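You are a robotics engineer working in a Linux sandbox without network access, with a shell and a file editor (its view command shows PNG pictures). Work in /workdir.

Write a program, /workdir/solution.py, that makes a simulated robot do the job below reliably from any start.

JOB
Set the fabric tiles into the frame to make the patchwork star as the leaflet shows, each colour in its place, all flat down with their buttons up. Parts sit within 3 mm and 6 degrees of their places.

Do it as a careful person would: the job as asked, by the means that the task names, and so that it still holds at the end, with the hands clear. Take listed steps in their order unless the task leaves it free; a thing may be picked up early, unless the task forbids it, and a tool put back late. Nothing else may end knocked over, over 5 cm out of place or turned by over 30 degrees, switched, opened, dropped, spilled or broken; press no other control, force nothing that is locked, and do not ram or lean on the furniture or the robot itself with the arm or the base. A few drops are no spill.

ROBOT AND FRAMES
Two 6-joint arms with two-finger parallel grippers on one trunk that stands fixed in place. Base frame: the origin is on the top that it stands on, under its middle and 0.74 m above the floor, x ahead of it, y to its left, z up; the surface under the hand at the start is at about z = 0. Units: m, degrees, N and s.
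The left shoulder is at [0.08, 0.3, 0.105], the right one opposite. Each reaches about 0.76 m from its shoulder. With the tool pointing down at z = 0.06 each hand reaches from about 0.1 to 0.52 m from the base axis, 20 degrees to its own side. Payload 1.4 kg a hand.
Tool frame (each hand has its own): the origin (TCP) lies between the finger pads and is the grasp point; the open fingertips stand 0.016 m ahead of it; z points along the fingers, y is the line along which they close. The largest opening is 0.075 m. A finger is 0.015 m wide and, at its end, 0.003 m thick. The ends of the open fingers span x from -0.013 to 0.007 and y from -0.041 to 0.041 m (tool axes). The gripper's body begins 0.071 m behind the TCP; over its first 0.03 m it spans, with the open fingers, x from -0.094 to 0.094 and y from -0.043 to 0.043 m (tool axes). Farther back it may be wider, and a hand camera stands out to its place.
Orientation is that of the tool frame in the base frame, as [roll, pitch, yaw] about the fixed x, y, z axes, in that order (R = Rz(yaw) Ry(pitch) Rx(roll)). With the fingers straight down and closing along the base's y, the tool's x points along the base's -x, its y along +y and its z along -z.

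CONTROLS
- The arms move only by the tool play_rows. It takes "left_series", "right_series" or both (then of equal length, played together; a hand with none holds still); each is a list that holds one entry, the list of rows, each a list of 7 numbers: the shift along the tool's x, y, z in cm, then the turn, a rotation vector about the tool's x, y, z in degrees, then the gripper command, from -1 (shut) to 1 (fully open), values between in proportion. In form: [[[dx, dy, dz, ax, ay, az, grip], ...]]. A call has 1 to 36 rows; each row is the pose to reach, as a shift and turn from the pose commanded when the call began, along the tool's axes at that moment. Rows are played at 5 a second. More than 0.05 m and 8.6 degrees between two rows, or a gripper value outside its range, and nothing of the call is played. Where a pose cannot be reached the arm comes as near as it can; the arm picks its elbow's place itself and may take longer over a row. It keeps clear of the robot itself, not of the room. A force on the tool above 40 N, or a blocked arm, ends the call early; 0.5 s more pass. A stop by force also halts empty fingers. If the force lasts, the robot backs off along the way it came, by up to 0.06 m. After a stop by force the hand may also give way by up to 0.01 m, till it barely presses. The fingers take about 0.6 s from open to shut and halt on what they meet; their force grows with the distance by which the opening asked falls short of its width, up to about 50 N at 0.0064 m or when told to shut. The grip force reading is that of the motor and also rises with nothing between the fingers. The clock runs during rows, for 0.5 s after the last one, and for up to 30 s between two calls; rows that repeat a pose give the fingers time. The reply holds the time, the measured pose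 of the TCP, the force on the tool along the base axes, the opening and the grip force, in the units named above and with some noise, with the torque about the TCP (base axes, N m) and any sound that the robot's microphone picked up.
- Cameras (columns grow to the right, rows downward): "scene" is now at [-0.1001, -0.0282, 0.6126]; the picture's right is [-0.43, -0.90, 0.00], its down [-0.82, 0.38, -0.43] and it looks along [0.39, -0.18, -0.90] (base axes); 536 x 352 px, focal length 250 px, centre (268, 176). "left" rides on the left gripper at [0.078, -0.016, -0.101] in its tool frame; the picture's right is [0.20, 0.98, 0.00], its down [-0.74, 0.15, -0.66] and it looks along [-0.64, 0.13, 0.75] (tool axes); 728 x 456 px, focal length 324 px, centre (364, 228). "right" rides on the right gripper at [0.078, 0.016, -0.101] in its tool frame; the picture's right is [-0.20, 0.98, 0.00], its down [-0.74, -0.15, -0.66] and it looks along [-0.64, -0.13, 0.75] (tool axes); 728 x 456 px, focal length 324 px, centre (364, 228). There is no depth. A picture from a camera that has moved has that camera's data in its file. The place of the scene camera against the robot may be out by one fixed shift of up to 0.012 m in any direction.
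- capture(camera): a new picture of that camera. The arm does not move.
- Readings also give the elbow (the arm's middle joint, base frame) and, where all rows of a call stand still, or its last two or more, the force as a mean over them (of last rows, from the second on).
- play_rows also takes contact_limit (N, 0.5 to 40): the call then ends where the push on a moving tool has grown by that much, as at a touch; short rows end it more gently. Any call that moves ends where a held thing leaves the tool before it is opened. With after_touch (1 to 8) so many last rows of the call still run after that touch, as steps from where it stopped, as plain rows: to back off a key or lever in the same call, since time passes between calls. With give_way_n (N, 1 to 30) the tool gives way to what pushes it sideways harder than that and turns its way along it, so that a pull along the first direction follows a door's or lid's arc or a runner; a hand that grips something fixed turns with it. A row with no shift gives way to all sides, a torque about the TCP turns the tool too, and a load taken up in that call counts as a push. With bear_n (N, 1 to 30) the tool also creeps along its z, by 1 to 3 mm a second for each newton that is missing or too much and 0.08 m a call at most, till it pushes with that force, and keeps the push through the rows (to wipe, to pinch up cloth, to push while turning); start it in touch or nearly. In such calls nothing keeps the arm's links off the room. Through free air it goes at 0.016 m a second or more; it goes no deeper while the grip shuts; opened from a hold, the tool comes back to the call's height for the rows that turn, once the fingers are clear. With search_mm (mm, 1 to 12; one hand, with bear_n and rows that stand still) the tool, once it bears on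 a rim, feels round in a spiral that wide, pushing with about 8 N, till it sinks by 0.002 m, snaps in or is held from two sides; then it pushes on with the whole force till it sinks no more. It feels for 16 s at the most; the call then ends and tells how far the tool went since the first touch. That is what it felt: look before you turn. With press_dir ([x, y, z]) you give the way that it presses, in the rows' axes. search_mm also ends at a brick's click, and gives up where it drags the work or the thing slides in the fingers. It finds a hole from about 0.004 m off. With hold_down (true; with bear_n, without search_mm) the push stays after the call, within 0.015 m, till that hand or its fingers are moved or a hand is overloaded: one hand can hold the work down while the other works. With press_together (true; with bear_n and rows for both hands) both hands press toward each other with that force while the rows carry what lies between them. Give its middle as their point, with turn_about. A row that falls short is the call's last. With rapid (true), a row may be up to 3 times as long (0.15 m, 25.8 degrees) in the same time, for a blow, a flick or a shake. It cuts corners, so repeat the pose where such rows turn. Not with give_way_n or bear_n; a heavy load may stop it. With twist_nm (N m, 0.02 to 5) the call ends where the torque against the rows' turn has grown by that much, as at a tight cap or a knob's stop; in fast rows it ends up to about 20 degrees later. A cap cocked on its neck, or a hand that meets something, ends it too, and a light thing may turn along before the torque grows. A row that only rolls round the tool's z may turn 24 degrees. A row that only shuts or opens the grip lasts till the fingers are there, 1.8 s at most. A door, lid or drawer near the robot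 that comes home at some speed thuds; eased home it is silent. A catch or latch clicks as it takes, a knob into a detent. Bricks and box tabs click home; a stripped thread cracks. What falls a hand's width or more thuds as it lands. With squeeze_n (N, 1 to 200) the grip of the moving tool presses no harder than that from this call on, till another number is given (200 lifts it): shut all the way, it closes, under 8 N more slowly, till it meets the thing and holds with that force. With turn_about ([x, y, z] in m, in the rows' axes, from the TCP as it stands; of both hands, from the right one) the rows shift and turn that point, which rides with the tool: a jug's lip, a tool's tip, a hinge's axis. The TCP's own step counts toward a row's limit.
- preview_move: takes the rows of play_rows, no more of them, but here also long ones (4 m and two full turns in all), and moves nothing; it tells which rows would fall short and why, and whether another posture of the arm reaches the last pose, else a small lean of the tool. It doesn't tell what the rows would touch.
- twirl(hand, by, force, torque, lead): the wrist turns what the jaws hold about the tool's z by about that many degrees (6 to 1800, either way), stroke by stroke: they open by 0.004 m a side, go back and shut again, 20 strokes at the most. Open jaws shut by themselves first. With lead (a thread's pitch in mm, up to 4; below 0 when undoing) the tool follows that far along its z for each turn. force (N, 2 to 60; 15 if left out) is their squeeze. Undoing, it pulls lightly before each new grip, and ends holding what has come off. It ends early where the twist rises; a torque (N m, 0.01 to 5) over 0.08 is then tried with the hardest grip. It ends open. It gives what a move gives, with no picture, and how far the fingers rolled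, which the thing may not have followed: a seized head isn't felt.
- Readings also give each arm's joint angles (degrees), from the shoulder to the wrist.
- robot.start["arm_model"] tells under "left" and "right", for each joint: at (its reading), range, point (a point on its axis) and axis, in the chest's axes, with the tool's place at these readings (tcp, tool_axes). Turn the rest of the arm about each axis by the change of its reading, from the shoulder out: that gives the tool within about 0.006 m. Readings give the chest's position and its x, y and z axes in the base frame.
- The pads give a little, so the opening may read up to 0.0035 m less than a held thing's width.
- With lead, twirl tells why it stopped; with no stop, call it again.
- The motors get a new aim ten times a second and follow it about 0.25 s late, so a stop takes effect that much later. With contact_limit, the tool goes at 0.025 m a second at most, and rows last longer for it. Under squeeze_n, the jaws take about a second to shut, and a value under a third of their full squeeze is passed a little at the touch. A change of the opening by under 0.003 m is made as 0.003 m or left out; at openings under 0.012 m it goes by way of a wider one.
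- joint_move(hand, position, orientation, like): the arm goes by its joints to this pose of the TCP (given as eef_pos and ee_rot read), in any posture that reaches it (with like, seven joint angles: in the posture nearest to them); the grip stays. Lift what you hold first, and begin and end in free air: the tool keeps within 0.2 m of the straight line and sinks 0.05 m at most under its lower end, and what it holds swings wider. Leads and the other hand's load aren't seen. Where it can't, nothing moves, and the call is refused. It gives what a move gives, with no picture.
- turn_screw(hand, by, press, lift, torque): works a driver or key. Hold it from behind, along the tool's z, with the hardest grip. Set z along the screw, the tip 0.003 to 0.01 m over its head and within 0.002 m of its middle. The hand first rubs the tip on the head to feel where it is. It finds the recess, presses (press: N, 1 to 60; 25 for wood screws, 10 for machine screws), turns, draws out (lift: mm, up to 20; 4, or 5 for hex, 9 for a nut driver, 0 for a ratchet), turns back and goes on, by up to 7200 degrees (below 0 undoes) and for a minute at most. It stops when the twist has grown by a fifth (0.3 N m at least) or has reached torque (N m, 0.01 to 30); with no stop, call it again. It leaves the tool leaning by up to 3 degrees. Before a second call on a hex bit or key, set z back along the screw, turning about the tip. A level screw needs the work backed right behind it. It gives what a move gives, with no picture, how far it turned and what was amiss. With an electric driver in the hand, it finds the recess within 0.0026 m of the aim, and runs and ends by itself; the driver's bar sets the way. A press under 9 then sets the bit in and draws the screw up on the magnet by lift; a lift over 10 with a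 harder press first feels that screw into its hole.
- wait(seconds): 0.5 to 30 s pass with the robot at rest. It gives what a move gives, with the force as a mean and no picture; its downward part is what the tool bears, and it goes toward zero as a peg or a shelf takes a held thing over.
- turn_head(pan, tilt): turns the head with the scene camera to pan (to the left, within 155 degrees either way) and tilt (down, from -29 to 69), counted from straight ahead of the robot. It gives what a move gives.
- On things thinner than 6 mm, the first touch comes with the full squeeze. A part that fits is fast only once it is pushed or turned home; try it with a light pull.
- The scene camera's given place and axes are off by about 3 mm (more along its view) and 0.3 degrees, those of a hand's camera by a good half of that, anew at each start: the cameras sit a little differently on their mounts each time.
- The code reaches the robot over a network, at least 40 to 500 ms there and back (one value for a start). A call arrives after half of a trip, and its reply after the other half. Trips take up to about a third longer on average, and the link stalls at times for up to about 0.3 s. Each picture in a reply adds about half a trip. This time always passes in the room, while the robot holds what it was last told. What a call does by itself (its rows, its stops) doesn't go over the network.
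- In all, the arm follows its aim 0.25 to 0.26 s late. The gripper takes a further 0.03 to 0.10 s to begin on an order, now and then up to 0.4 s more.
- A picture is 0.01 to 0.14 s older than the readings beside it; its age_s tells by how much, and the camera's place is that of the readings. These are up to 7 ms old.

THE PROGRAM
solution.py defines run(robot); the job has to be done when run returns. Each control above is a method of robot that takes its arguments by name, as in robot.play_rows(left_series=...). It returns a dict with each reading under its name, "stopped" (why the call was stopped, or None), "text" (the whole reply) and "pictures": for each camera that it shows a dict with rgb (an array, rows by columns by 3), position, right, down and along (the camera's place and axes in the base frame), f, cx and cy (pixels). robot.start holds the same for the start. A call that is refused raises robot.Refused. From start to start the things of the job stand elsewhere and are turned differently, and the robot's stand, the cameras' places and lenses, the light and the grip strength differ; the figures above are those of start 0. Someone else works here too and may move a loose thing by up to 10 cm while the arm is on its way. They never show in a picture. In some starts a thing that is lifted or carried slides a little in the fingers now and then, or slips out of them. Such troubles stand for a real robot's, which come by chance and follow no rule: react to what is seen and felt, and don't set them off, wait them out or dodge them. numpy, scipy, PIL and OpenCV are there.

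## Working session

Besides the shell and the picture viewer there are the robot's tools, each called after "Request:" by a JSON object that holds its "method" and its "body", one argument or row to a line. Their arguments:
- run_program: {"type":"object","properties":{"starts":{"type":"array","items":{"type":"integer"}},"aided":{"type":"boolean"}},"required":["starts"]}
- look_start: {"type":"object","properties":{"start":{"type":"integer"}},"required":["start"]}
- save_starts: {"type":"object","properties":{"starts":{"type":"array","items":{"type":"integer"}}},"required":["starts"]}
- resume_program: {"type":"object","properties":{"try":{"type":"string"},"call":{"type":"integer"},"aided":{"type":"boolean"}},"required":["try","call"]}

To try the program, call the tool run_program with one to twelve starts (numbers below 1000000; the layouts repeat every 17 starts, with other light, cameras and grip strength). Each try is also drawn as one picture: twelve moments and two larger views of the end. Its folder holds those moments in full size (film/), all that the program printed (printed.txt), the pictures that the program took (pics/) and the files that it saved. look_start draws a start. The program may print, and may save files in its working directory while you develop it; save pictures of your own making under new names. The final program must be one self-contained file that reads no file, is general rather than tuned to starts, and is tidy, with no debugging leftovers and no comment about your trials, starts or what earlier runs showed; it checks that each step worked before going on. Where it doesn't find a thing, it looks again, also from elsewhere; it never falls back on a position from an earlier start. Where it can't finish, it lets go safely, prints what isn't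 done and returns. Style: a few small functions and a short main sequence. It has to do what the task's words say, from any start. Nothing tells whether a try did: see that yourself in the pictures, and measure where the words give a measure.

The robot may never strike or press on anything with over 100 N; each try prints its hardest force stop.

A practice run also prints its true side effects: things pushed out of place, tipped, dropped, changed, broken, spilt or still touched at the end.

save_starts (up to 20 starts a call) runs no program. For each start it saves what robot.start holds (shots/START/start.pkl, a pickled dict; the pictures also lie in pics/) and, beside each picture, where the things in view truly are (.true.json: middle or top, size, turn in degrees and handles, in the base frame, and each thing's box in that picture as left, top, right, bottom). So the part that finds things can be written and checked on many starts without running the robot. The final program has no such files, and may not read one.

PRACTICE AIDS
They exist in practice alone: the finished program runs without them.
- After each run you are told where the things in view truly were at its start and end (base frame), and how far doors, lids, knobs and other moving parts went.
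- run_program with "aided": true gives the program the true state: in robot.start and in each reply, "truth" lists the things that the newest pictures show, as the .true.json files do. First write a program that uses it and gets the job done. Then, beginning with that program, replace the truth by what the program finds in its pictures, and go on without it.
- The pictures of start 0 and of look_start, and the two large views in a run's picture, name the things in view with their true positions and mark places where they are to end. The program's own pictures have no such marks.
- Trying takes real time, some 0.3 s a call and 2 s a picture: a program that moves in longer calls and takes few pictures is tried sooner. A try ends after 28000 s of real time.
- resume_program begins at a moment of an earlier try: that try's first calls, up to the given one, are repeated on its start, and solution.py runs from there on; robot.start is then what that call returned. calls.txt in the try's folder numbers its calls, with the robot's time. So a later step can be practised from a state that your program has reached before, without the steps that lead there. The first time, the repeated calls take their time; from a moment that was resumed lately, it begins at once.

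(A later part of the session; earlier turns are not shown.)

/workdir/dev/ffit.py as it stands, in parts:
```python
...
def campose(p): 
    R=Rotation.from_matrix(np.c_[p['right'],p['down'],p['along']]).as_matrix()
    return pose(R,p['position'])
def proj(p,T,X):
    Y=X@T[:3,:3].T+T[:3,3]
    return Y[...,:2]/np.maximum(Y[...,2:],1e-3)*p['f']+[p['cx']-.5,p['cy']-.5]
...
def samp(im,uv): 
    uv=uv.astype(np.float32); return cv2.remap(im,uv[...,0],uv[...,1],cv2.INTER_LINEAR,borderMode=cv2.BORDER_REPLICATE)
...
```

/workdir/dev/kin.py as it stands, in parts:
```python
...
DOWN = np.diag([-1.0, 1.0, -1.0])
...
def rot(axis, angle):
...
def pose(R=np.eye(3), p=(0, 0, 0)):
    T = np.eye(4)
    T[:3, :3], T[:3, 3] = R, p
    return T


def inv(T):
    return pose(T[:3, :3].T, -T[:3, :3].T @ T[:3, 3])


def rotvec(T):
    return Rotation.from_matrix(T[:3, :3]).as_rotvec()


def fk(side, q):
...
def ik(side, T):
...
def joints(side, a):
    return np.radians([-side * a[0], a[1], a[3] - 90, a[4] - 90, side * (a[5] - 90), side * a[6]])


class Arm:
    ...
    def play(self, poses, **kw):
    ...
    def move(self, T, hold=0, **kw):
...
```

```bash
cd /workdir && python3 -c "
import pickle,numpy as np
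L=np.array(pickle.load(open('runs/005_start4/log.pkl','rb')))
n=len(L)//2
for a,b in zip(L[:n],L[n:]): print(*[int(round(v*100)) for v in a[:7]],'|',*[int(round(v*100)) for v in b[1:7]],'|',*[int(round(v)) for v in a[7:10]])
print(np.diff(L[:,-1]).mean())"
```

```text
0 -41 -98 -32 -50 -51 -39 | -52 -63 -47 -48 -47 -68 | -3 0 0
10 -39 -89 -29 -42 -51 -31 | -42 -67 -47 -24 -22 -29 | -2 0 2
20 -25 -92 -25 -43 -51 -25 | -28 -31 -40 -22 -19 -12 | -1 0 2
30 -23 -53 -34 -3 -10 -17 | -13 -21 -48 -15 -14 -17 | -3 -1 2
40 -9 -59 -18 -13 -10 -11 | 17 -18 -36 5 -16 -17 | 0 -2 2
50 4 -32 -17 19 0 -4 | 14 -7 -31 6 16 15 | -2 0 1
60 5 -31 -17 27 0 5 | 41 -9 -9 17 22 19 | -2 0 2
70 18 -33 -11 64 40 42 | 39 2 0 19 24 31 | -1 0 2
80 25 -32 3 59 40 45 | 51 10 9 32 52 49 | 2 0 3
90 25 -30 6 64 50 45 | 68 60 5 58 47 42 | -1 -1 2
100 28 -33 7 67 60 62 | 85 57 29 54 56 55 | 2 -2 4
110 38 -23 -2 86 59 72 | 92 66 49 77 85 79 | -4 -2 3
120 43 -31 15 77 79 87 | 88 64 68 75 81 73 | 0 -3 5
130 62 -29 14 87 99 98 | 122 77 57 94 83 69 | 2 -2 5
140 65 -20 6 106 98 95 | 116 71 64 110 114 76 | -2 -2 5
150 68 -28 16 93 99 102 | 123 88 70 123 111 89 | 0 -3 6
135 66 -22 11 103 98 104 | 121 87 76 119 111 91 | -3 -1 4
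120 68 -20 8 104 88 102 | 114 89 72 121 111 88 | -5 -2 3
105 65 -26 13 95 89 105 | 110 85 74 113 107 82 | -3 -1 3
90 61 -30 15 87 89 99 | 88 89 66 118 106 93 | 0 -1 3
75 59 -26 6 91 89 101 | 85 83 70 110 101 86 | -2 -1 3
60 62 -34 15 80 79 88 | 75 82 66 107 97 86 | 1 -2 3
45 52 -37 19 79 79 88 | 59 84 62 109 97 82 | -1 0 2
30 34 -26 -1 98 79 76 | 60 85 58 113 75 60 | -3 0 2
15 31 -34 10 85 69 69 | 38 74 59 108 79 63 | -3 0 0
0 30 -34 10 85 69 60 | 15 49 63 72 81 56 | -4 1 0
-15 30 -32 6 86 59 50 | 13 52 52 64 49 47 | -1 0 1
-30 30 -35 9 86 50 20 | -17 26 47 59 52 47 | -1 1 0
-45 6 -31 -5 66 30 -6 | -23 29 26 43 10 13 | -2 1 -2
-60 -3 -35 -3 58 30 -17 | -39 9 22 17 16 -1 | -4 1 0
-75 -38 -32 -38 10 -20 -42 | -40 3 -5 12 -17 -40 | -3 0 -2
-90 -49 -37 -28 -15 -21 -41 | -72 -18 -10 -12 -12 -38 | -3 1 -2
-105 -53 -30 -92 -8 -61 -47 | -66 -24 -40 -13 -46 -74 | -2 0 -2
-120 -67 -36 -87 -27 -61 -53 | -82 -73 -44 -50 -53 -78 | -1 1 -2
-135 -100 -37 -83 -79 -63 -80 | -76 -80 -69 -65 -70 -94 | 0 1 -2
-150 -102 -39 -114 -75 -104 -88 | -117 -84 -101 -69 -83 -103 | 0 1 -3
-165 -115 -34 -160 -74 -116 -135 | -128 -105 -129 -78 -83 -112 | -1 1 -2
-180 -132 -40 -155 -93 -116 -128 | -140 -97 -143 -69 -107 -139 | -1 1 -2
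-195 -132 -42 -159 -126 -158 -137 | -184 -115 -140 -94 -119 -135 | 2 0 -3
-210 -167 -39 -158 -139 -160 -163 | -199 -129 -147 -121 -138 -150 | 0 0 -3
-225 -186 -31 -243 -131 -172 -174 | -210 -140 -154 -134 -145 -158 | 0 0 -2
-240 -196 -45 -236 -153 -184 -183 | -218 -160 -177 -147 -168 -159 | 2 0 -3
0.974698795180723
```

```bash
cd /workdir && cat > dev/e2.py <<'E'
import pickle
def run(robot):
    log=[]
    a=Arm(robot,'left')
    b=np.radians([.33,1.1,.7,.45,.5,.5])
    def rec(tag,q0,d): log.append((tag,q0,d,a.cmd,a.r))
    for q0 in ([-20,40,-28,-12,0,0],[10,0,20,-20,0,60]):
        q0=np.radians(q0);print(fk(1,q0)[:3,3])
        a.move(fk(1,q0-.05)); a.move(fk(1,q0),hold=2)
        for d in np.arange(0,1.6,.1):
            q=q0+np.radians(d)
            a.play([fk(1,q-b*1.5-np.radians(.7))]*2+[fk(1,q+b)]*2);rec('wig',q0,d)
        for d in np.r_[np.arange(1.5,-3,-.2)]:
            a.play([fk(1,q0+np.radians(d))]);rec('ramp',q0,d)
        for d in np.r_[np.arange(-3,1.5,.5)]:
            a.play([fk(1,q0+np.radians(d)+b)]*2);rec('step',q0,d)
    pickle.dump(log,open('log.pkl','wb'))
E
cat dev/kin.py dev/e2.py > solution.py
cat > /tmp/c.py <<'E'
import sys; sys.path.insert(0,'dev')
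from ffit import *
import glob
L=pickle.load(open(sorted(glob.glob('runs/*_start4/log.pkl'))[-1],'rb'))
def best(r):
    q=joints(1,r['left_joint angles']);T=pose(Rotation.from_euler("xyz", r["left_ee_rot"], degrees=True).as_matrix(), r["left_eef_pos"])
    def f(x):
        d=inv(T)@fk(1,x);return np.r_[d[:3,3]/1e-4,np.degrees(rotvec(d))/.04,np.degrees(x-q)/.03]
    return least_squares(f,q).x
n=len(L)//2
for a,b in zip(L[:n],L[n:]):
    o=lambda a:[int(round(v*100)) for v in np.degrees(best(a[4])-a[1])-(a[2] if a[0]!='ramp' else 0)]
    print(a[0],round(a[2]*100),':',*o(a),'|',*o(b))
E
```

```text
(no output)
```

Request:
{"method": "run_program", "body": {
  "starts": [4],
  "aided": true
}}

```text
start 4: the program crashed; ended at 5 s after 4 calls; force stops 0; side effects: none; picture: runs/006_start4/film.png
truly, at the start (base frame, m): patchwork frame middle [0.319, 0.005, 0.009], turned -85.0 degrees; large square tile middle [0.415, 0.198, 0.02], turned 162.0 degrees; large triangle tile middle [0.499, 0.414, 0.02], turned -139.0 degrees; small triangle tile middle [0.317, 0.394, 0.02], turned -83.0 degrees; small triangle tile middle [0.266, 0.317, 0.02], turned 54.0 degrees; small square tile middle [0.325, 0.185, 0.02], turned -88.0 degrees; large triangle tile middle [0.409, 0.363, 0.02], turned 91.0 degrees; small triangle tile middle [0.224, 0.168, 0.02], turned -107.0 degrees; small square tile middle [0.191, 0.252, 0.017], turned 71.0 degrees; large triangle tile middle [0.481, -0.207, 0.02], turned -170.0 degrees; small triangle tile middle [0.156, -0.312, 0.012], turned -121.0 degrees; small square tile middle [0.383, -0.246, 0.02], turned -117.0 degrees; large triangle tile middle [0.358, -0.397, 0.02], turned 20.0 degrees; small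 triangle tile middle [0.296, -0.321, 0.02], turned -164.0 degrees; small triangle tile middle [0.143, -0.206, 0.012], turned 162.0 degrees; small square tile middle [0.282, -0.434, 0.02], turned 177.0 degrees
truly, at the end (base frame, m): patchwork frame middle [0.319, 0.005, 0.009], turned -85.0 degrees; large square tile middle [0.415, 0.198, 0.02], turned 162.0 degrees; large triangle tile middle [0.499, 0.414, 0.02], turned -139.0 degrees; small triangle tile middle [0.317, 0.394, 0.02], turned -83.0 degrees; small triangle tile middle [0.266, 0.317, 0.02], turned 54.0 degrees; small square tile middle [0.325, 0.185, 0.02], turned -88.0 degrees; large triangle tile middle [0.409, 0.363, 0.02], turned 91.0 degrees; small triangle tile middle [0.224, 0.168, 0.02], turned -107.0 degrees; small square tile middle [0.191, 0.252, 0.017], turned 71.0 degrees; large triangle tile middle [0.481, -0.207, 0.02], turned -170.0 degrees; small triangle tile middle [0.156, -0.312, 0.012], turned -121.0 degrees; small square tile middle [0.383, -0.246, 0.02], turned -117.0 degrees; large triangle tile middle [0.358, -0.397, 0.02], turned 20.0 degrees; small triangle tile middle [0.296, -0.321, 0.02], turned -164.0 degrees; small triangle tile middle [0.143, -0.206, 0.012], turned 162.0 degrees; small square tile middle [0.282, -0.434, 0.02], turned 177.0 degrees
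[0.4338255  0.16393864 0.07468622]
Traceback (most recent call last):
  File "solution.py", line 111, in run
    a.play([fk(1,q-b*1.5-np.radians(.7))]*2+[fk(1,q+b)]*2);rec('wig',q0,d)
    ~~~~~~^^^^^^^^^^^^^^^^^^^^^^^^^^^^^^^^^^^^^^^^^^^^^^^^
  File "solution.py", line 82, in play
    r = self.robot.play_rows(**{self.name + "_series": [np.array(rows).tolist()]}, **kw)
Refused: row 3 steps farther than a row can; nothing moved
```

```bash
cd /workdir && python3 /tmp/c.py
```

```text
Traceback (most recent call last):
  File "/tmp/c.py", line 13, in <module>
    print(a[0],round(a[2]*100),':',*o(a),'|',*o(b))
                                    ~^^^
  File "/tmp/c.py", line 12, in <lambda>
    o=lambda a:[int(round(v*100)) for v in np.degrees(best(a[4])-a[1])-(a[2] if a[0]!='ramp' else 0)]
                                                      ~~~~^^^^^^
  File "/tmp/c.py", line 6, in best
    q=joints(1,r['left_joint angles']);T=pose(Rotation.from_euler("xyz", r["left_ee_rot"], degrees=True).as_matrix(), r["left_eef_pos"])
               ~^^^^^^^^^^^^^^^^^^^^^
IndexError: invalid index to scalar variable.
```

```bash
cd /workdir && sed -i 's/\]\*2+\[fk(1,q+b)\]\*2)/]*2+[fk(1,q-b*.5)]+[fk(1,q+b)]*2)/' dev/e2.py && cat dev/kin.py dev/e2.py > solution.py
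```

```text
(no output)
```

Request:
{"method": "run_program", "body": {
  "starts": [4],
  "aided": true
}}

```text
start 4: the program ran to its end; ended at 126 s after 101 calls; force stops 0; side effects: none; picture: runs/007_start4/film.png
truly, at the start (base frame, m): patchwork frame middle [0.319, 0.005, 0.009], turned -85.0 degrees; large square tile middle [0.415, 0.198, 0.02], turned 162.0 degrees; large triangle tile middle [0.499, 0.414, 0.02], turned -139.0 degrees; small triangle tile middle [0.317, 0.394, 0.02], turned -83.0 degrees; small triangle tile middle [0.266, 0.317, 0.02], turned 54.0 degrees; small square tile middle [0.325, 0.185, 0.02], turned -88.0 degrees; large triangle tile middle [0.409, 0.363, 0.02], turned 91.0 degrees; small triangle tile middle [0.224, 0.168, 0.02], turned -107.0 degrees; small square tile middle [0.191, 0.252, 0.017], turned 71.0 degrees; large triangle tile middle [0.481, -0.207, 0.02], turned -170.0 degrees; small triangle tile middle [0.156, -0.312, 0.012], turned -121.0 degrees; small square tile middle [0.383, -0.246, 0.02], turned -117.0 degrees; large triangle tile middle [0.358, -0.397, 0.02], turned 20.0 degrees; small triangle tile middle [0.296, -0.321, 0.02], turned -164.0 degrees; small triangle tile middle [0.143, -0.206, 0.012], turned 162.0 degrees; small square tile middle [0.282, -0.434, 0.02], turned 177.0 degrees
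truly, at the end (base frame, m): patchwork frame middle [0.319, 0.005, 0.009], turned -85.0 degrees; large square tile middle [0.415, 0.198, 0.02], turned 162.0 degrees; large triangle tile middle [0.499, 0.414, 0.02], turned -139.0 degrees; small triangle tile middle [0.317, 0.394, 0.02], turned -83.0 degrees; small triangle tile middle [0.266, 0.317, 0.02], turned 54.0 degrees; small square tile middle [0.325, 0.185, 0.02], turned -88.0 degrees; large triangle tile middle [0.409, 0.363, 0.02], turned 91.0 degrees; small triangle tile middle [0.224, 0.168, 0.02], turned -107.0 degrees; small triangle tile middle [0.197, 0.368, 0.019], turned -82.0 degrees; small square tile middle [0.191, 0.252, 0.017], turned 71.0 degrees; large triangle tile middle [0.481, -0.207, 0.02], turned -170.0 degrees; small triangle tile middle [0.156, -0.312, 0.012], turned -121.0 degrees; small square tile middle [0.383, -0.246, 0.02], turned -117.0 degrees; large triangle tile middle [0.358, -0.397, 0.02], turned 20.0 degrees; small triangle tile middle [0.296, -0.321, 0.02], turned -164.0 degrees; small triangle tile middle [0.143, -0.206, 0.012], turned 162.0 degrees
[0.4338255  0.16393864 0.07468622]
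[0.31158378 0.30566806 0.10128662]
```

```bash
cd /workdir && python3 /tmp/c.py
```

```text
wig 0 : -15 34 -28 50 2 8 | -9 32 -2 18 10 -10
wig 10 : -7 -6 39 -4 1 9 | -19 40 20 1 9 3
wig 20 : -7 -23 37 -2 10 2 | -39 100 -48 20 20 50
wig 30 : -3 -52 56 -23 9 1 | -10 61 -20 0 0 0
wig 40 : 0 -24 19 3 0 -10 | -9 42 8 -3 17 -10
wig 50 : -1 -22 37 10 -21 -20 | -2 41 11 2 9 11
wig 60 : 1 -12 20 12 -11 -7 | 11 63 -47 61 -8 -1
wig 70 : -2 -47 49 -3 -11 -9 | 2 59 -41 52 0 -1
wig 80 : -2 -2 -23 27 -18 1 | -1 18 18 8 9 -9
wig 90 : -23 -25 -12 24 -23 11 | 10 72 -26 23 1 -14
wig 100 : 3 -39 11 10 -8 2 | -7 41 -19 11 18 13
wig 110 : 0 20 -52 40 1 0 | -30 72 -29 39 -10 20
wig 120 : -3 -28 -10 20 -4 -8 | 13 47 0 25 4 -31
wig 130 : 3 -22 -10 22 -18 -2 | -13 59 -29 44 -8 18
wig 140 : 9 2 -59 70 -29 -14 | -2 31 11 28 11 8
wig 150 : -11 -43 31 32 9 -20 | -31 26 10 5 11 27
ramp 150 : 143 101 180 180 151 129 | 119 168 159 154 148 171
ramp 130 : 132 100 179 170 151 129 | 110 170 158 149 148 171
ramp 110 : 120 101 149 167 149 124 | 103 171 157 148 143 170
ramp 90 : 110 100 151 162 140 130 | 90 172 154 142 141 150
ramp 70 : 109 100 112 154 137 110 | 78 170 123 141 142 148
ramp 50 : 108 100 97 146 98 97 | 78 131 121 130 98 121
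ramp 30 : 87 99 92 72 69 57 | 63 128 96 100 92 79
ramp 10 : 66 92 79 57 48 52 | 51 95 82 78 59 50
ramp -10 : 43 95 41 55 20 12 | 49 81 59 61 48 40
ramp -30 : 23 91 42 23 21 9 | 19 69 27 39 47 10
ramp -50 : 5 93 4 22 11 1 | 9 40 20 18 9 10
ramp -70 : -1 91 1 -8 -30 -50 | -18 38 -30 11 5 -21
ramp -90 : -54 93 -56 -7 -40 -52 | -29 22 -49 1 -39 -70
ramp -110 : -59 47 -82 -49 -61 -57 | -52 10 -89 -10 -42 -79
ramp -130 : -83 38 -82 -62 -78 -88 | -63 -27 -97 -21 -83 -82
ramp -150 : -103 37 -142 -68 -102 -118 | -100 -41 -100 -51 -81 -120
ramp -170 : -132 31 -151 -80 -108 -123 | -138 -58 -145 -67 -98 -121
ramp -190 : -142 0 -170 -99 -133 -129 | -152 -82 -163 -90 -122 -139
ramp -210 : -168 -17 -198 -120 -159 -161 | -157 -110 -159 -130 -150 -170
ramp -230 : -171 -48 -198 -139 -188 -199 | -200 -119 -179 -149 -160 -189
ramp -250 : -191 -55 -243 -139 -208 -213 | -204 -130 -189 -168 -190 -191
ramp -270 : -219 -55 -247 -160 -229 -240 | -248 -149 -221 -191 -192 -210
ramp -290 : -238 -111 -251 -210 -238 -250 | -249 -183 -221 -210 -228 -229
step -300 : 59 192 30 88 61 51 | 53 122 81 92 72 70
step -250 : 26 145 -17 60 28 8 | 23 70 29 47 32 20
step -200 : 1 98 -60 41 -20 -10 | -19 51 -17 29 31 40
step -150 : 1 48 -80 52 -17 0 | -32 21 -8 -1 31 17
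step -100 : -18 59 -59 72 10 29 | -31 30 -13 8 29 31
step -50 : -28 11 -70 49 10 -1 | -29 33 -17 19 31 19
step 0 : 1 -7 -39 31 -10 0 | -23 49 -32 29 33 18
step 50 : -11 20 -49 50 -1 0 | -49 40 -30 27 31 10
step 100 : -12 30 -67 52 -8 7 | -43 48 -61 52 27 32
```

```bash
cd /workdir && cat >> /tmp/c.py <<'E'
print('CART')
for a,b in zip(L[:16],L[n:]):
    def o(a):
        T=fk(1,best(a[4]));T0=fk(1,a[1]+np.radians(a[2]));A=rot('z',-a[1][0])
        return np.r_[A@(T-T0)[:3,3]*1000,A@np.degrees(rotvec(T@inv(T0)))]
    print(o(a),o(b))
E
python3 /tmp/c.py | sed -n '/CART/,$p'
```

```text
CART
[-1.12 -1.06 -0.85  0.02  0.56 -0.07] [-0.82 -0.07 -1.19  0.1   0.49 -0.19]
[-1.41 -0.53 -1.07  0.01  0.3   0.02] [-1.14 -0.57 -2.47  0.09  0.62 -0.16]
[-1.31 -0.21  0.16  0.1   0.12 -0.05] [ 1.4  -1.33 -2.11  0.2   0.71  0.1 ]
[-1.01  0.05  1.2   0.09 -0.2  -0.02] [ 0.84 -0.44 -1.63 -0.    0.41 -0.1 ]
[-0.78  0.08  0.95 -0.   -0.02 -0.1 ] [-0.45  0.13 -2.08  0.16  0.47 -0.2 ]
[-1.81 -0.5   0.2  -0.21  0.25 -0.2 ] [-0.6   0.12 -2.06  0.08  0.54  0.09]
[-1.22 -0.23  0.22 -0.12  0.19 -0.05] [-0.34  0.25 -0.27 -0.09  0.76  0.11]
[-1.63 -0.4   1.33 -0.12 -0.01 -0.11] [-0.3   0.09 -0.43 -0.01  0.7   0.01]
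[-0.17 -0.66  1.17 -0.18  0.02 -0.  ] [-1.31  0.25 -1.38  0.08  0.45 -0.11]
[-0.29 -2.33  2.25 -0.22 -0.14 -0.11] [ 0.13  0.49 -1.66 -0.01  0.69 -0.04]
[-0.64 -0.04  2.2  -0.08 -0.17  0.06] [ 0.42  0.2  -0.92  0.19  0.33  0.05]
[ 0.37  0.02  0.9   0.01  0.08 -0.  ] [-0.41 -1.61 -1.39 -0.1   0.82 -0.09]
[-0.21 -0.28  2.35 -0.04 -0.18 -0.12] [-1.29  0.71 -1.62 -0.    0.72 -0.19]
[-0.35 -0.31  1.94 -0.18 -0.1   0.03] [-0.48 -0.85 -0.82 -0.08  0.72  0.05]
[-0.43 -0.13  2.59 -0.3   0.12 -0.02] [-1.74  0.16 -1.42  0.1   0.7   0.05]
[-2.26 -0.37  2.09  0.07  0.2  -0.31] [-0.79 -1.05 -1.39  0.13  0.41 -0.05]
```

```bash
cd /workdir
cat > /tmp/d.py <<'E'
import sys; sys.path.insert(0,'dev')
from ffit import *
out=[]
for s,y0 in ((8,-.2),(12,-.2),(3,.1),(1,.15)):
    p=pickle.load(open(f'shots/{s}/start.pkl','rb'))['pictures']['scene']
    xs=np.arange(.9,-.15,-.002);ys=np.arange(.75,-.75,-.002)+y0
    X=np.stack([*np.meshgrid(xs,ys,indexing='ij'),np.zeros((len(xs),len(ys)))],-1)
    im=samp(p['rgb'][:,:,::-1].copy(),proj(p,inv(campose(p)),X))
    for x in np.arange(0,.9,.1):
        for y in np.arange(-.7,.71,.1): cv2.circle(im,(int(round((.75-y)/.002)),int(round((.9-x)/.002))),3 if abs(y)<.01 or abs(x-.5)<.01 else 1,(0,255,0),-1)
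    out.append(im[:524,:748])
cv2.imwrite('v/a.png',np.vstack([np.hstack(out[:2]),np.hstack(out[2:])]))
E
python3 /tmp/d.py
```

```text
(no output)
```

View /workdir/v/a.png

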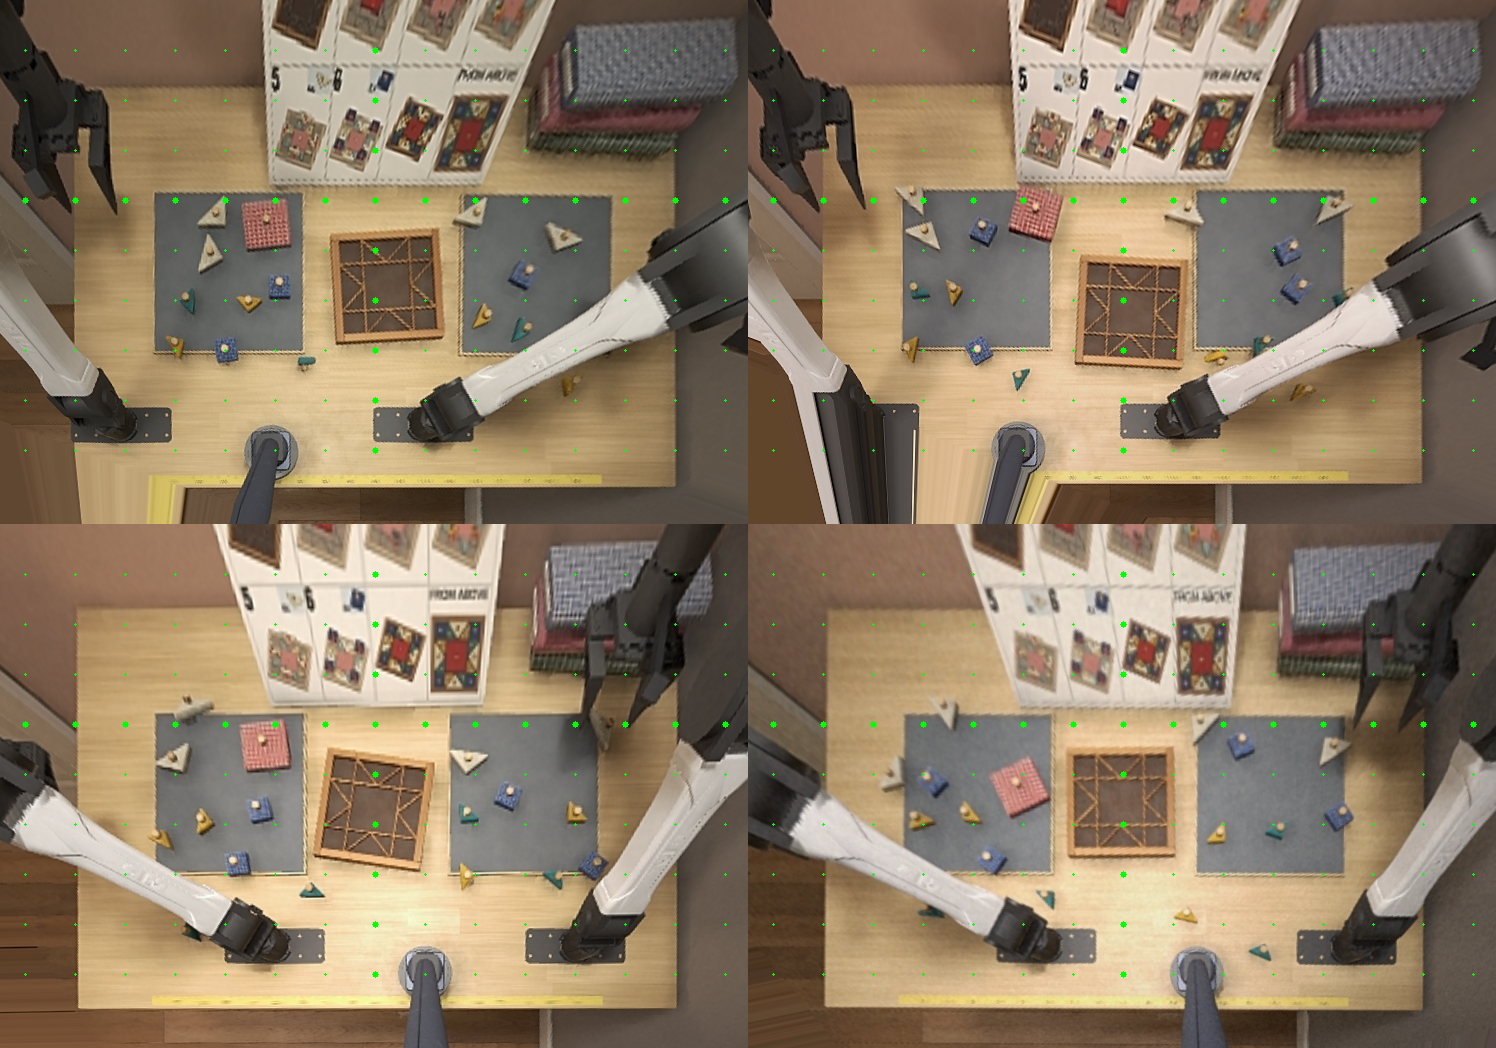

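```bash
cd /workdir
cat > dev/e3.py <<'E'
import pickle
HAND=np.array([[.085,0,-.11,.04],[-.06,.03,-.09,.035],[-.06,-.03,-.09,.035],[-.044,0,-.17,.05]])
def ok(side,T,y0):
    P=HAND[:,:3]@T[:3,:3].T+T[:3,3];r=HAND[:,3]
    return ik(side,T) is not None and np.all(P[:,1]-r>y0-.56) and np.all(P[:,0]+r<.535+.3*P[:,2]) and np.all(np.hypot(P[:,0]-.06,P[:,1]-.3*side)>r+.07) and np.all(np.hypot(P[:,0]+.02,P[:,1])>r+.05) and np.all(P[:,2]-r>.05)
def run(robot):
    rng=np.random.default_rng(int(robot.start['pictures']['scene']['f']*10))
    things={}
    def note(r):
        for t in r['truth']: things[(t['name'],round(t['centre'][0],2),round(t['centre'][1],2))]=t
    note(robot.start)
    fr=[t for t in things.values() if 'frame' in t['name']][0]
    c=np.array(fr['centre']);y0=c[1]
    log=[]
    arms=[Arm(robot,n) for n in ('left','right')]
    def snap(a,kind,t=None):
        r=robot.capture(camera=a.name if a else 'scene');note(r)
        log.append(dict(kind=kind,arm=a and a.name,cmd=a and a.cmd,r=a and a.r,pic=list(r['pictures'].values())[0],truth=r['truth'],target=t,frame=fr))
    for a in arms:
        a.park=fk(a.side,np.radians([15*a.side,-15,35,-20,0,0]))
        a.grip=-.2
        a.move(a.park)
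    snap(None,'scene')
    for dy in (.3,-.3):
        robot.turn_head(pan=float(np.degrees(np.arctan2(y0+dy,.4))),tilt=55);snap(None,'scene')
    robot.turn_head(pan=float(np.degrees(np.arctan2(y0,.4))),tilt=55)
    def up(a):
        for z in (.11,.1,.09,.08,.07):
            T=a.cmd.copy();T[2,3]=z
            if z>a.cmd[2,3] and ik(a.side,T) is not None: a.move(T);return
    for a in arms:
        base=np.array([.06,.3*a.side])
        def view(P,dist,spread):
            d=P[:2]-base;az=np.arctan2(d[1],d[0])
            for k in range(3000):
                s=k/3000
                R=rot('z',az)@rot('y',-rng.normal(.3*s,.03+.4*s))@rot('z',rng.uniform(-1,1)*(spread+s*1.5))@DOWN
                Ts=[pose(R,P-R@[.003-off,0,.016+x]) for x,off in dist]
                if all(ok(a.side,T,y0) for T in Ts): return Ts
        for n in range(5):
            d=c[:2]-base;far=max(0,np.linalg.norm(d)-.45)
            Ts=view(c+np.r_[rng.uniform(-.03,.03,2)-d/np.linalg.norm(d)*far,0],[(rng.uniform(.06,.09),.04)],.4 if far else 1.5)
            if Ts: a.move(Ts[0],hold=3);snap(a,'frame')
        tl=[t for t in things.values() if 'tile' in t['name'] and t['centre'][1]*a.side>0]
        for t in sorted(tl,key=lambda t:a.side*np.arctan2(t['centre'][1]-base[1],t['centre'][0]-base[0])):
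            Ts=view(np.array(t['centre']),[(.065,.02),(.03,0)],1.)
            if Ts is None: print('no view',t['centre']);continue
            for T in Ts: a.move(T,hold=3);snap(a,'tile',t)
            a.move(Ts[0]);up(a)
        snap(None,'scene')
        a.move(a.park)
    pickle.dump((log,things),open('log.pkl','wb'))
E
cat dev/kin.py dev/e3.py > solution.py
```

```text
(no output)
```

Request:
{"method": "run_program", "body": {
  "starts": [3,7,8,14,21,29],
  "aided": true
}}

```text
start 3: the program ran to its end; ended at 161 s after 135 calls; force stops 0; side effects: none; picture: runs/008_start3/film.png
truly, at the start (base frame, m): patchwork frame middle [0.323, 0.1, 0.009], turned 82.0 degrees; large square tile middle [0.445, 0.31, 0.02], turned -84.0 degrees; large triangle tile middle [0.515, 0.447, 0.022], turned 173.0 degrees; small triangle tile middle [0.091, 0.456, 0.012], turned -112.0 degrees; small triangle tile middle [0.298, 0.436, 0.02], turned 37.0 degrees; small square tile middle [0.321, 0.322, 0.02], turned -77.0 degrees; large triangle tile middle [0.427, 0.49, 0.02], turned -13.0 degrees; small triangle tile middle [0.158, 0.224, 0.012], turned 135.0 degrees; small triangle tile middle [0.258, 0.516, 0.02], turned 110.0 degrees; small square tile middle [0.216, 0.365, 0.02], turned -81.0 degrees; large triangle tile middle [0.429, -0.085, 0.02], turned -53.0 degrees; small triangle tile middle [0.317, -0.086, 0.02], turned -84.0 degrees; small triangle tile middle [0.317, -0.297, 0.02], turned -90.0 degrees; small square tile middle [0.348, -0.162, 0.02], turned 67.0 degrees; large triangle tile middle [0.474, -0.339, 0.022], turned 73.0 degrees; small triangle tile middle [0.184, -0.25, 0.015], turned 99.0 degrees
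truly, at the end (base frame, m): patchwork frame middle [0.323, 0.1, 0.009], turned 82.0 degrees; large square tile middle [0.445, 0.31, 0.02], turned -84.0 degrees; large triangle tile middle [0.515, 0.447, 0.022], turned 173.0 degrees; small triangle tile middle [0.034, 0.45, 0.012], turned -97.0 degrees; small triangle tile middle [0.298, 0.436, 0.02], turned 37.0 degrees; small square tile middle [0.321, 0.322, 0.02], turned -77.0 degrees; large triangle tile middle [0.427, 0.49, 0.02], turned -13.0 degrees; small triangle tile middle [0.158, 0.224, 0.012], turned 135.0 degrees; small triangle tile middle [0.258, 0.516, 0.02], turned 110.0 degrees; small square tile middle [0.216, 0.365, 0.02], turned -81.0 degrees; large triangle tile middle [0.429, -0.085, 0.02], turned -53.0 degrees; small triangle tile middle [0.317, -0.086, 0.02], turned -84.0 degrees; small triangle tile middle [0.317, -0.297, 0.02], turned -90.0 degrees; small square tile middle [0.348, -0.162, 0.02], turned 67.0 degrees; large triangle tile middle [0.474, -0.339, 0.022], turned 73.0 degrees; small triangle tile middle [0.184, -0.25, 0.015], turned 99.0 degrees

start 7: the program ran to its end; ended at 162 s after 134 calls; force stops 0; side effects: none; picture: runs/008_start7/film.png
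truly, at the start (base frame, m): patchwork frame middle [0.369, 0.084, 0.009], turned 4.0 degrees; large square tile middle [0.431, 0.268, 0.02], turned 96.0 degrees; large triangle tile middle [0.514, 0.406, 0.022], turned 157.0 degrees; small triangle tile middle [0.293, 0.379, 0.02], turned 89.0 degrees; small square tile middle [0.24, 0.544, 0.017], turned 81.0 degrees; large triangle tile middle [0.482, 0.531, 0.02], turned -36.0 degrees; small triangle tile middle [0.248, 0.262, 0.02], turned 36.0 degrees; small triangle tile middle [0.14, 0.225, 0.012], turned 157.0 degrees; large triangle tile middle [0.427, -0.084, 0.02], turned -165.0 degrees; small triangle tile middle [0.299, -0.141, 0.02], turned 144.0 degrees; small triangle tile middle [0.259, -0.308, 0.02], turned 69.0 degrees; small square tile middle [0.346, -0.349, 0.018], turned 128.0 degrees; large triangle tile middle [0.474, -0.37, 0.011], turned -125.0 degrees; small triangle tile middle [0.239, -0.149, 0.02], turned -171.0 degrees; small triangle tile middle [0.201, -0.076, 0.02], turned 157.0 degrees; small square tile middle [0.189, -0.281, 0.017], turned -73.0 degrees
truly, at the end (base frame, m): patchwork frame middle [0.369, 0.084, 0.009], turned 4.0 degrees; large square tile middle [0.431, 0.268, 0.02], turned 96.0 degrees; large triangle tile middle [0.514, 0.406, 0.022], turned 157.0 degrees; small triangle tile middle [0.312, 0.529, 0.02], turned 54.0 degrees; small triangle tile middle [0.293, 0.379, 0.02], turned 89.0 degrees; small square tile middle [0.24, 0.544, 0.017], turned 81.0 degrees; large triangle tile middle [0.482, 0.531, 0.02], turned -36.0 degrees; small triangle tile middle [0.248, 0.262, 0.02], turned 36.0 degrees; small triangle tile middle [0.14, 0.225, 0.012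], turned 157.0 degrees; small square tile middle [0.184, 0.384, 0.016], turned -158.0 degrees; large triangle tile middle [0.427, -0.084, 0.02], turned -165.0 degrees; small triangle tile middle [0.299, -0.141, 0.02], turned 144.0 degrees; small triangle tile middle [0.259, -0.308, 0.02], turned 69.0 degrees; small square tile middle [0.346, -0.349, 0.018], turned 128.0 degrees; large triangle tile middle [0.474, -0.37, 0.011], turned -125.0 degrees; small triangle tile middle [0.239, -0.149, 0.02], turned -171.0 degrees

start 8: the program ran to its end; ended at 141 s after 130 calls; force stops 0; side effects: none; picture: runs/008_start8/film.png
truly, at the start (base frame, m): patchwork frame middle [0.327, -0.225, 0.009], turned -87.0 degrees; large square tile middle [0.445, 0.01, 0.02], turned -84.0 degrees; large triangle tile middle [0.47, 0.117, 0.02], turned 1.0 degrees; small triangle tile middle [0.297, 0.154, 0.02], turned -134.0 degrees; small triangle tile middle [0.3, 0.043, 0.02], turned -50.0 degrees; small square tile middle [0.325, -0.015, 0.02], turned -88.0 degrees; large triangle tile middle [0.389, 0.131, 0.02], turned 30.0 degrees; small triangle tile middle [0.175, -0.07, 0.016], turned -84.0 degrees; small triangle tile middle [0.207, 0.192, 0.02], turned 78.0 degrees; small square tile middle [0.201, 0.089, 0.02], turned 97.0 degrees; large triangle tile middle [0.474, -0.385, 0.02], turned -11.0 degrees; small triangle tile middle [0.135, -0.594, 0.012], turned -169.0 degrees; small square tile middle [0.348, -0.49, 0.02], turned -119.0 degrees; large triangle tile middle [0.428, -0.568, 0.02], turned -71.0 degrees; small triangle tile middle [0.241, -0.477, 0.02], turned 27.0 degrees; small triangle tile middle [0.267, -0.402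, 0.02], turned 23.0 degrees
truly, at the end (base frame, m): patchwork frame middle [0.327, -0.225, 0.009], turned -87.0 degrees; large square tile middle [0.445, 0.01, 0.02], turned -84.0 degrees; large triangle tile middle [0.47, 0.117, 0.02], turned 1.0 degrees; small triangle tile middle [0.297, 0.154, 0.02], turned -134.0 degrees; small triangle tile middle [0.3, 0.043, 0.02], turned -50.0 degrees; small square tile middle [0.325, -0.015, 0.02], turned -88.0 degrees; large triangle tile middle [0.389, 0.131, 0.02], turned 30.0 degrees; small triangle tile middle [0.175, -0.07, 0.016], turned -84.0 degrees; small triangle tile middle [0.207, 0.192, 0.02], turned 78.0 degrees; small square tile middle [0.201, 0.089, 0.02], turned 97.0 degrees; large triangle tile middle [0.474, -0.385, 0.02], turned -11.0 degrees; small triangle tile middle [0.115, -0.389, 0.012], turned 131.0 degrees; small triangle tile middle [0.135, -0.594, 0.012], turned -169.0 degrees; large triangle tile middle [0.409, -0.625, 0.02], turned -73.0 degrees; small triangle tile middle [0.241, -0.477, 0.02], turned 27.0 degrees; small triangle tile middle [0.267, -0.402, 0.02], turned 23.0 degrees

start 14: the program ran to its end; ended at 152 s after 134 calls; force stops 0; side effects: none; picture: runs/008_start14/film.png
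truly, at the start (base frame, m): patchwork frame middle [0.329, -0.2, 0.009], turned -90.0 degrees; large square tile middle [0.445, 0.01, 0.02], turned -84.0 degrees; large triangle tile middle [0.511, 0.182, 0.02], turned -136.0 degrees; small triangle tile middle [0.201, 0.207, 0.023], turned -38.0 degrees; small triangle tile middle [0.117, 0.073, 0.012], turned -103.0 degrees; small square tile middle [0.354, 0.032, 0.02], turned 15.0 degrees; large triangle tile middle [0.397, 0.113, 0.02], turned -119.0 degrees; small triangle tile middle [0.241, 0.006, 0.02], turned -95.0 degrees; small triangle tile middle [0.104, -0.028, 0.012], turned -124.0 degrees; small square tile middle [0.297, 0.138, 0.02], turned 91.0 degrees; large triangle tile middle [0.49, -0.425, 0.02], turned -44.0 degrees; small triangle tile middle [0.092, -0.458, 0.012], turned 101.0 degrees; small square tile middle [0.32, -0.511, 0.02], turned 82.0 degrees; large triangle tile middle [0.41, -0.596, 0.02], turned -106.0 degrees; small triangle tile middle [0.241, -0.387, 0.02], turned -92.0 degrees; small square tile middle [0.295, -0.345, 0.019], turned -97.0 degrees
truly, at the end (base frame, m): patchwork frame middle [0.329, -0.2, 0.009], turned -90.0 degrees; large square tile middle [0.445, 0.01, 0.02], turned -84.0 degrees; large triangle tile middle [0.511, 0.182, 0.02], turned -136.0 degrees; small triangle tile middle [0.201, 0.207, 0.023], turned -38.0 degrees; small triangle tile middle [0.117, 0.073, 0.012], turned -103.0 degrees; small square tile middle [0.354, 0.032, 0.02], turned 15.0 degrees; large triangle tile middle [0.397, 0.113, 0.02], turned -119.0 degrees; small triangle tile middle [0.241, 0.006, 0.02], turned -95.0 degrees; small triangle tile middle [0.104,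 -0.028, 0.012], turned -124.0 degrees; small square tile middle [0.297, 0.138, 0.02], turned 91.0 degrees; large triangle tile middle [0.49, -0.425, 0.02], turned -44.0 degrees; small triangle tile middle [0.154, -0.343, 0.012], turned -116.0 degrees; small triangle tile middle [0.092, -0.458, 0.012], turned 101.0 degrees; small square tile middle [0.32, -0.511, 0.02], turned 82.0 degrees; large triangle tile middle [0.41, -0.596, 0.02], turned -106.0 degrees; small triangle tile middle [0.213, -0.462, 0.02], turned -24.0 degrees

start 21: the program ran to its end; ended at 145 s after 129 calls; force stops 0; side effects: none; picture: runs/008_start21/film.png
truly, at the start (base frame, m): patchwork frame middle [0.319, 0.005, 0.009], turned -85.0 degrees; large square tile middle [0.415, 0.198, 0.02], turned 162.0 degrees; large triangle tile middle [0.499, 0.414, 0.02], turned -139.0 degrees; small triangle tile middle [0.317, 0.394, 0.02], turned -83.0 degrees; small triangle tile middle [0.266, 0.317, 0.02], turned 54.0 degrees; small square tile middle [0.325, 0.185, 0.02], turned -88.0 degrees; large triangle tile middle [0.409, 0.363, 0.02], turned 91.0 degrees; small triangle tile middle [0.224, 0.168, 0.02], turned -107.0 degrees; small square tile middle [0.191, 0.252, 0.017], turned 71.0 degrees; large triangle tile middle [0.481, -0.207, 0.02], turned -170.0 degrees; small triangle tile middle [0.156, -0.312, 0.012], turned -121.0 degrees; small square tile middle [0.383, -0.246, 0.02], turned -117.0 degrees; large triangle tile middle [0.358, -0.397, 0.02], turned 20.0 degrees; small triangle tile middle [0.296, -0.321, 0.02], turned -164.0 degrees; small triangle tile middle [0.143, -0.206, 0.012], turned 162.0 degrees; parts board middle [0.36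, 0.285, 0.004], turned -90.0 degrees
truly, at the end (base frame, m): patchwork frame middle [0.319, 0.005, 0.009], turned -85.0 degrees; large square tile middle [0.415, 0.198, 0.02], turned 162.0 degrees; large triangle tile middle [0.499, 0.414, 0.02], turned -139.0 degrees; small triangle tile middle [0.317, 0.394, 0.02], turned -83.0 degrees; small triangle tile middle [0.266, 0.317, 0.02], turned 54.0 degrees; small square tile middle [0.325, 0.185, 0.02], turned -88.0 degrees; large triangle tile middle [0.409, 0.363, 0.02], turned 91.0 degrees; small triangle tile middle [0.224, 0.168, 0.02], turned -107.0 degrees; small triangle tile middle [0.197, 0.368, 0.019], turned -82.0 degrees; small square tile middle [0.191, 0.252, 0.017], turned 71.0 degrees; large triangle tile middle [0.481, -0.207, 0.02], turned -170.0 degrees; small triangle tile middle [0.156, -0.312, 0.012], turned -121.0 degrees; small triangle tile middle [0.153, -0.397, 0.012], turned 152.0 degrees; small square tile middle [0.383, -0.246, 0.02], turned -117.0 degrees; large triangle tile middle [0.358, -0.397, 0.02], turned 20.0 degrees; small triangle tile middle [0.296, -0.321, 0.02], turned -164.0 degrees

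start 29: the program ran to its end; ended at 159 s after 134 calls; force stops 0; side effects: none; picture: runs/008_start29/film.png
truly, at the start (base frame, m): patchwork frame middle [0.271, -0.219, 0.009], turned 87.0 degrees; large square tile middle [0.462, -0.032, 0.02], turned 165.0 degrees; large triangle tile middle [0.484, 0.214, 0.02], turned 92.0 degrees; small triangle tile middle [0.317, 0.194, 0.02], turned -83.0 degrees; small triangle tile middle [0.307, 0.135, 0.02], turned 59.0 degrees; small square tile middle [0.428, 0.07, 0.02], turned 64.0 degrees; large triangle tile middle [0.409, 0.188, 0.02], turned 107.0 degrees; small triangle tile middle [0.141, -0.007, 0.012], turned -167.0 degrees; small triangle tile middle [0.195, 0.204, 0.018], turned -153.0 degrees; small square tile middle [0.194, 0.079, 0.018], turned -62.0 degrees; large triangle tile middle [0.454, -0.321, 0.017], turned 114.0 degrees; small triangle tile middle [0.294, -0.639, 0.02], turned -156.0 degrees; small triangle tile middle [0.11, -0.561, 0.012], turned 156.0 degrees; small square tile middle [0.389, -0.524, 0.02], turned 117.0 degrees; large triangle tile middle [0.46, -0.614, 0.02], turned 160.0 degrees; small triangle tile middle [0.202, -0.478, 0.02], turned 176.0 degrees
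truly, at the end (base frame, m): patchwork frame middle [0.271, -0.219, 0.009], turned 87.0 degrees; large square tile middle [0.462, -0.032, 0.02], turned 165.0 degrees; large triangle tile middle [0.484, 0.214, 0.02], turned 92.0 degrees; small triangle tile middle [0.317, 0.194, 0.02], turned -83.0 degrees; small triangle tile middle [0.307, 0.135, 0.02], turned 59.0 degrees; small square tile middle [0.428, 0.07, 0.02], turned 64.0 degrees; large triangle tile middle [0.409, 0.188, 0.02], turned 107.0 degrees; small triangle tile middle [0.141, -0.007, 0.012], turned -167.0 degrees; small triangle tile middle [0.195, 0.204, 0.018], turned -153.0 degrees; small square tile middle [0.194, 0.079, 0.018], turned -62.0 degrees; large triangle tile middle [0.454, -0.321, 0.017], turned 114.0 degrees; small triangle tile middle [0.294, -0.639, 0.02], turned -156.0 degrees; small triangle tile middle [0.11, -0.561, 0.012], turned 156.0 degrees; small square tile middle [0.389, -0.524, 0.02], turned 117.0 degrees; small triangle tile middle [0.202, -0.478, 0.02], turned 176.0 degrees; small triangle tile middle [0.18, -0.394, 0.002], turned 99.0 degrees
```

```bash
cd /workdir
cat > /tmp/e.py <<'E'
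import sys; sys.path.insert(0,'dev')
from ffit import *
out=[]
for s in (8,14,29,3):
    log,things=pickle.load(open(f'runs/008_start{s}/log.pkl','rb'))
    print(s,len(things),[(t['name'],t['centre'],t['size'],t['foot_top_z']) for t in things.values() if 'tile' not in t['name'] and 'frame' not in t['name']] if s==8 else '')
    for l in log:
        t=l['target']
        if t and t['tilt']>30:
            print(s,t);p=l['pic'];out.append(p['rgb'][20:280,220:520,::-1])
    if s==29: sc=[l['pic']['rgb'][:,:,::-1] for l in log if l['kind']=='scene']
out=out[:6]
top=np.vstack([np.hstack(out[0::2]),np.hstack(out[1::2])])
top=cv2.resize(top,(1608,int(1608*top.shape[0]/top.shape[1])),interpolation=cv2.INTER_CUBIC)
cv2.imwrite('v/a.png',np.vstack([top,np.hstack([sc[0],sc[3],sc[4]])]))
E
python3 /tmp/e.py
```

```text
8 23 [('parts board', [0.354, -0.522, 0.004], [0.3, 0.32, 0.008], [0.0, 0.008]), ('parts board', [0.36, 0.085, 0.004], [0.3, 0.32, 0.008], [0.0, 0.008]), ('leaflet', [0.63, -0.205, 0.133], [0.42, 0.193, 0.265], [0.0, 0.265]), ('fabric bolt', [0.65, -0.631, 0.054], [0.26, 0.12, 0.036], [0.036, 0.072])]
8 {'name': 'small triangle tile', 'centre': [0.175, -0.07, 0.016], 'size': [0.036, 0.036, 0.024], 'yaw': -84.0, 'tilt': 109, 'foot_top_z': [-0.004, 0.037]}
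8 {'name': 'small triangle tile', 'centre': [0.175, -0.07, 0.016], 'size': [0.036, 0.036, 0.024], 'yaw': -84.0, 'tilt': 109, 'foot_top_z': [-0.004, 0.037]}
14 20 
14 {'name': 'small triangle tile', 'centre': [0.201, 0.207, 0.023], 'size': [0.036, 0.036, 0.024], 'yaw': -38.0, 'tilt': 36, 'foot_top_z': [-0.001, 0.047]}
14 {'name': 'small triangle tile', 'centre': [0.201, 0.207, 0.023], 'size': [0.036, 0.036, 0.024], 'yaw': -38.0, 'tilt': 36, 'foot_top_z': [-0.001, 0.047]}
29 20 
29 {'name': 'small triangle tile', 'centre': [0.18, -0.394, 0.002], 'size': [0.036, 0.036, 0.024], 'yaw': 99.0, 'tilt': 90, 'foot_top_z': [-0.023, 0.027]}
29 {'name': 'small triangle tile', 'centre': [0.18, -0.394, 0.002], 'size': [0.036, 0.036, 0.024], 'yaw': 99.0, 'tilt': 90, 'foot_top_z': [-0.023, 0.027]}
3 19 
```

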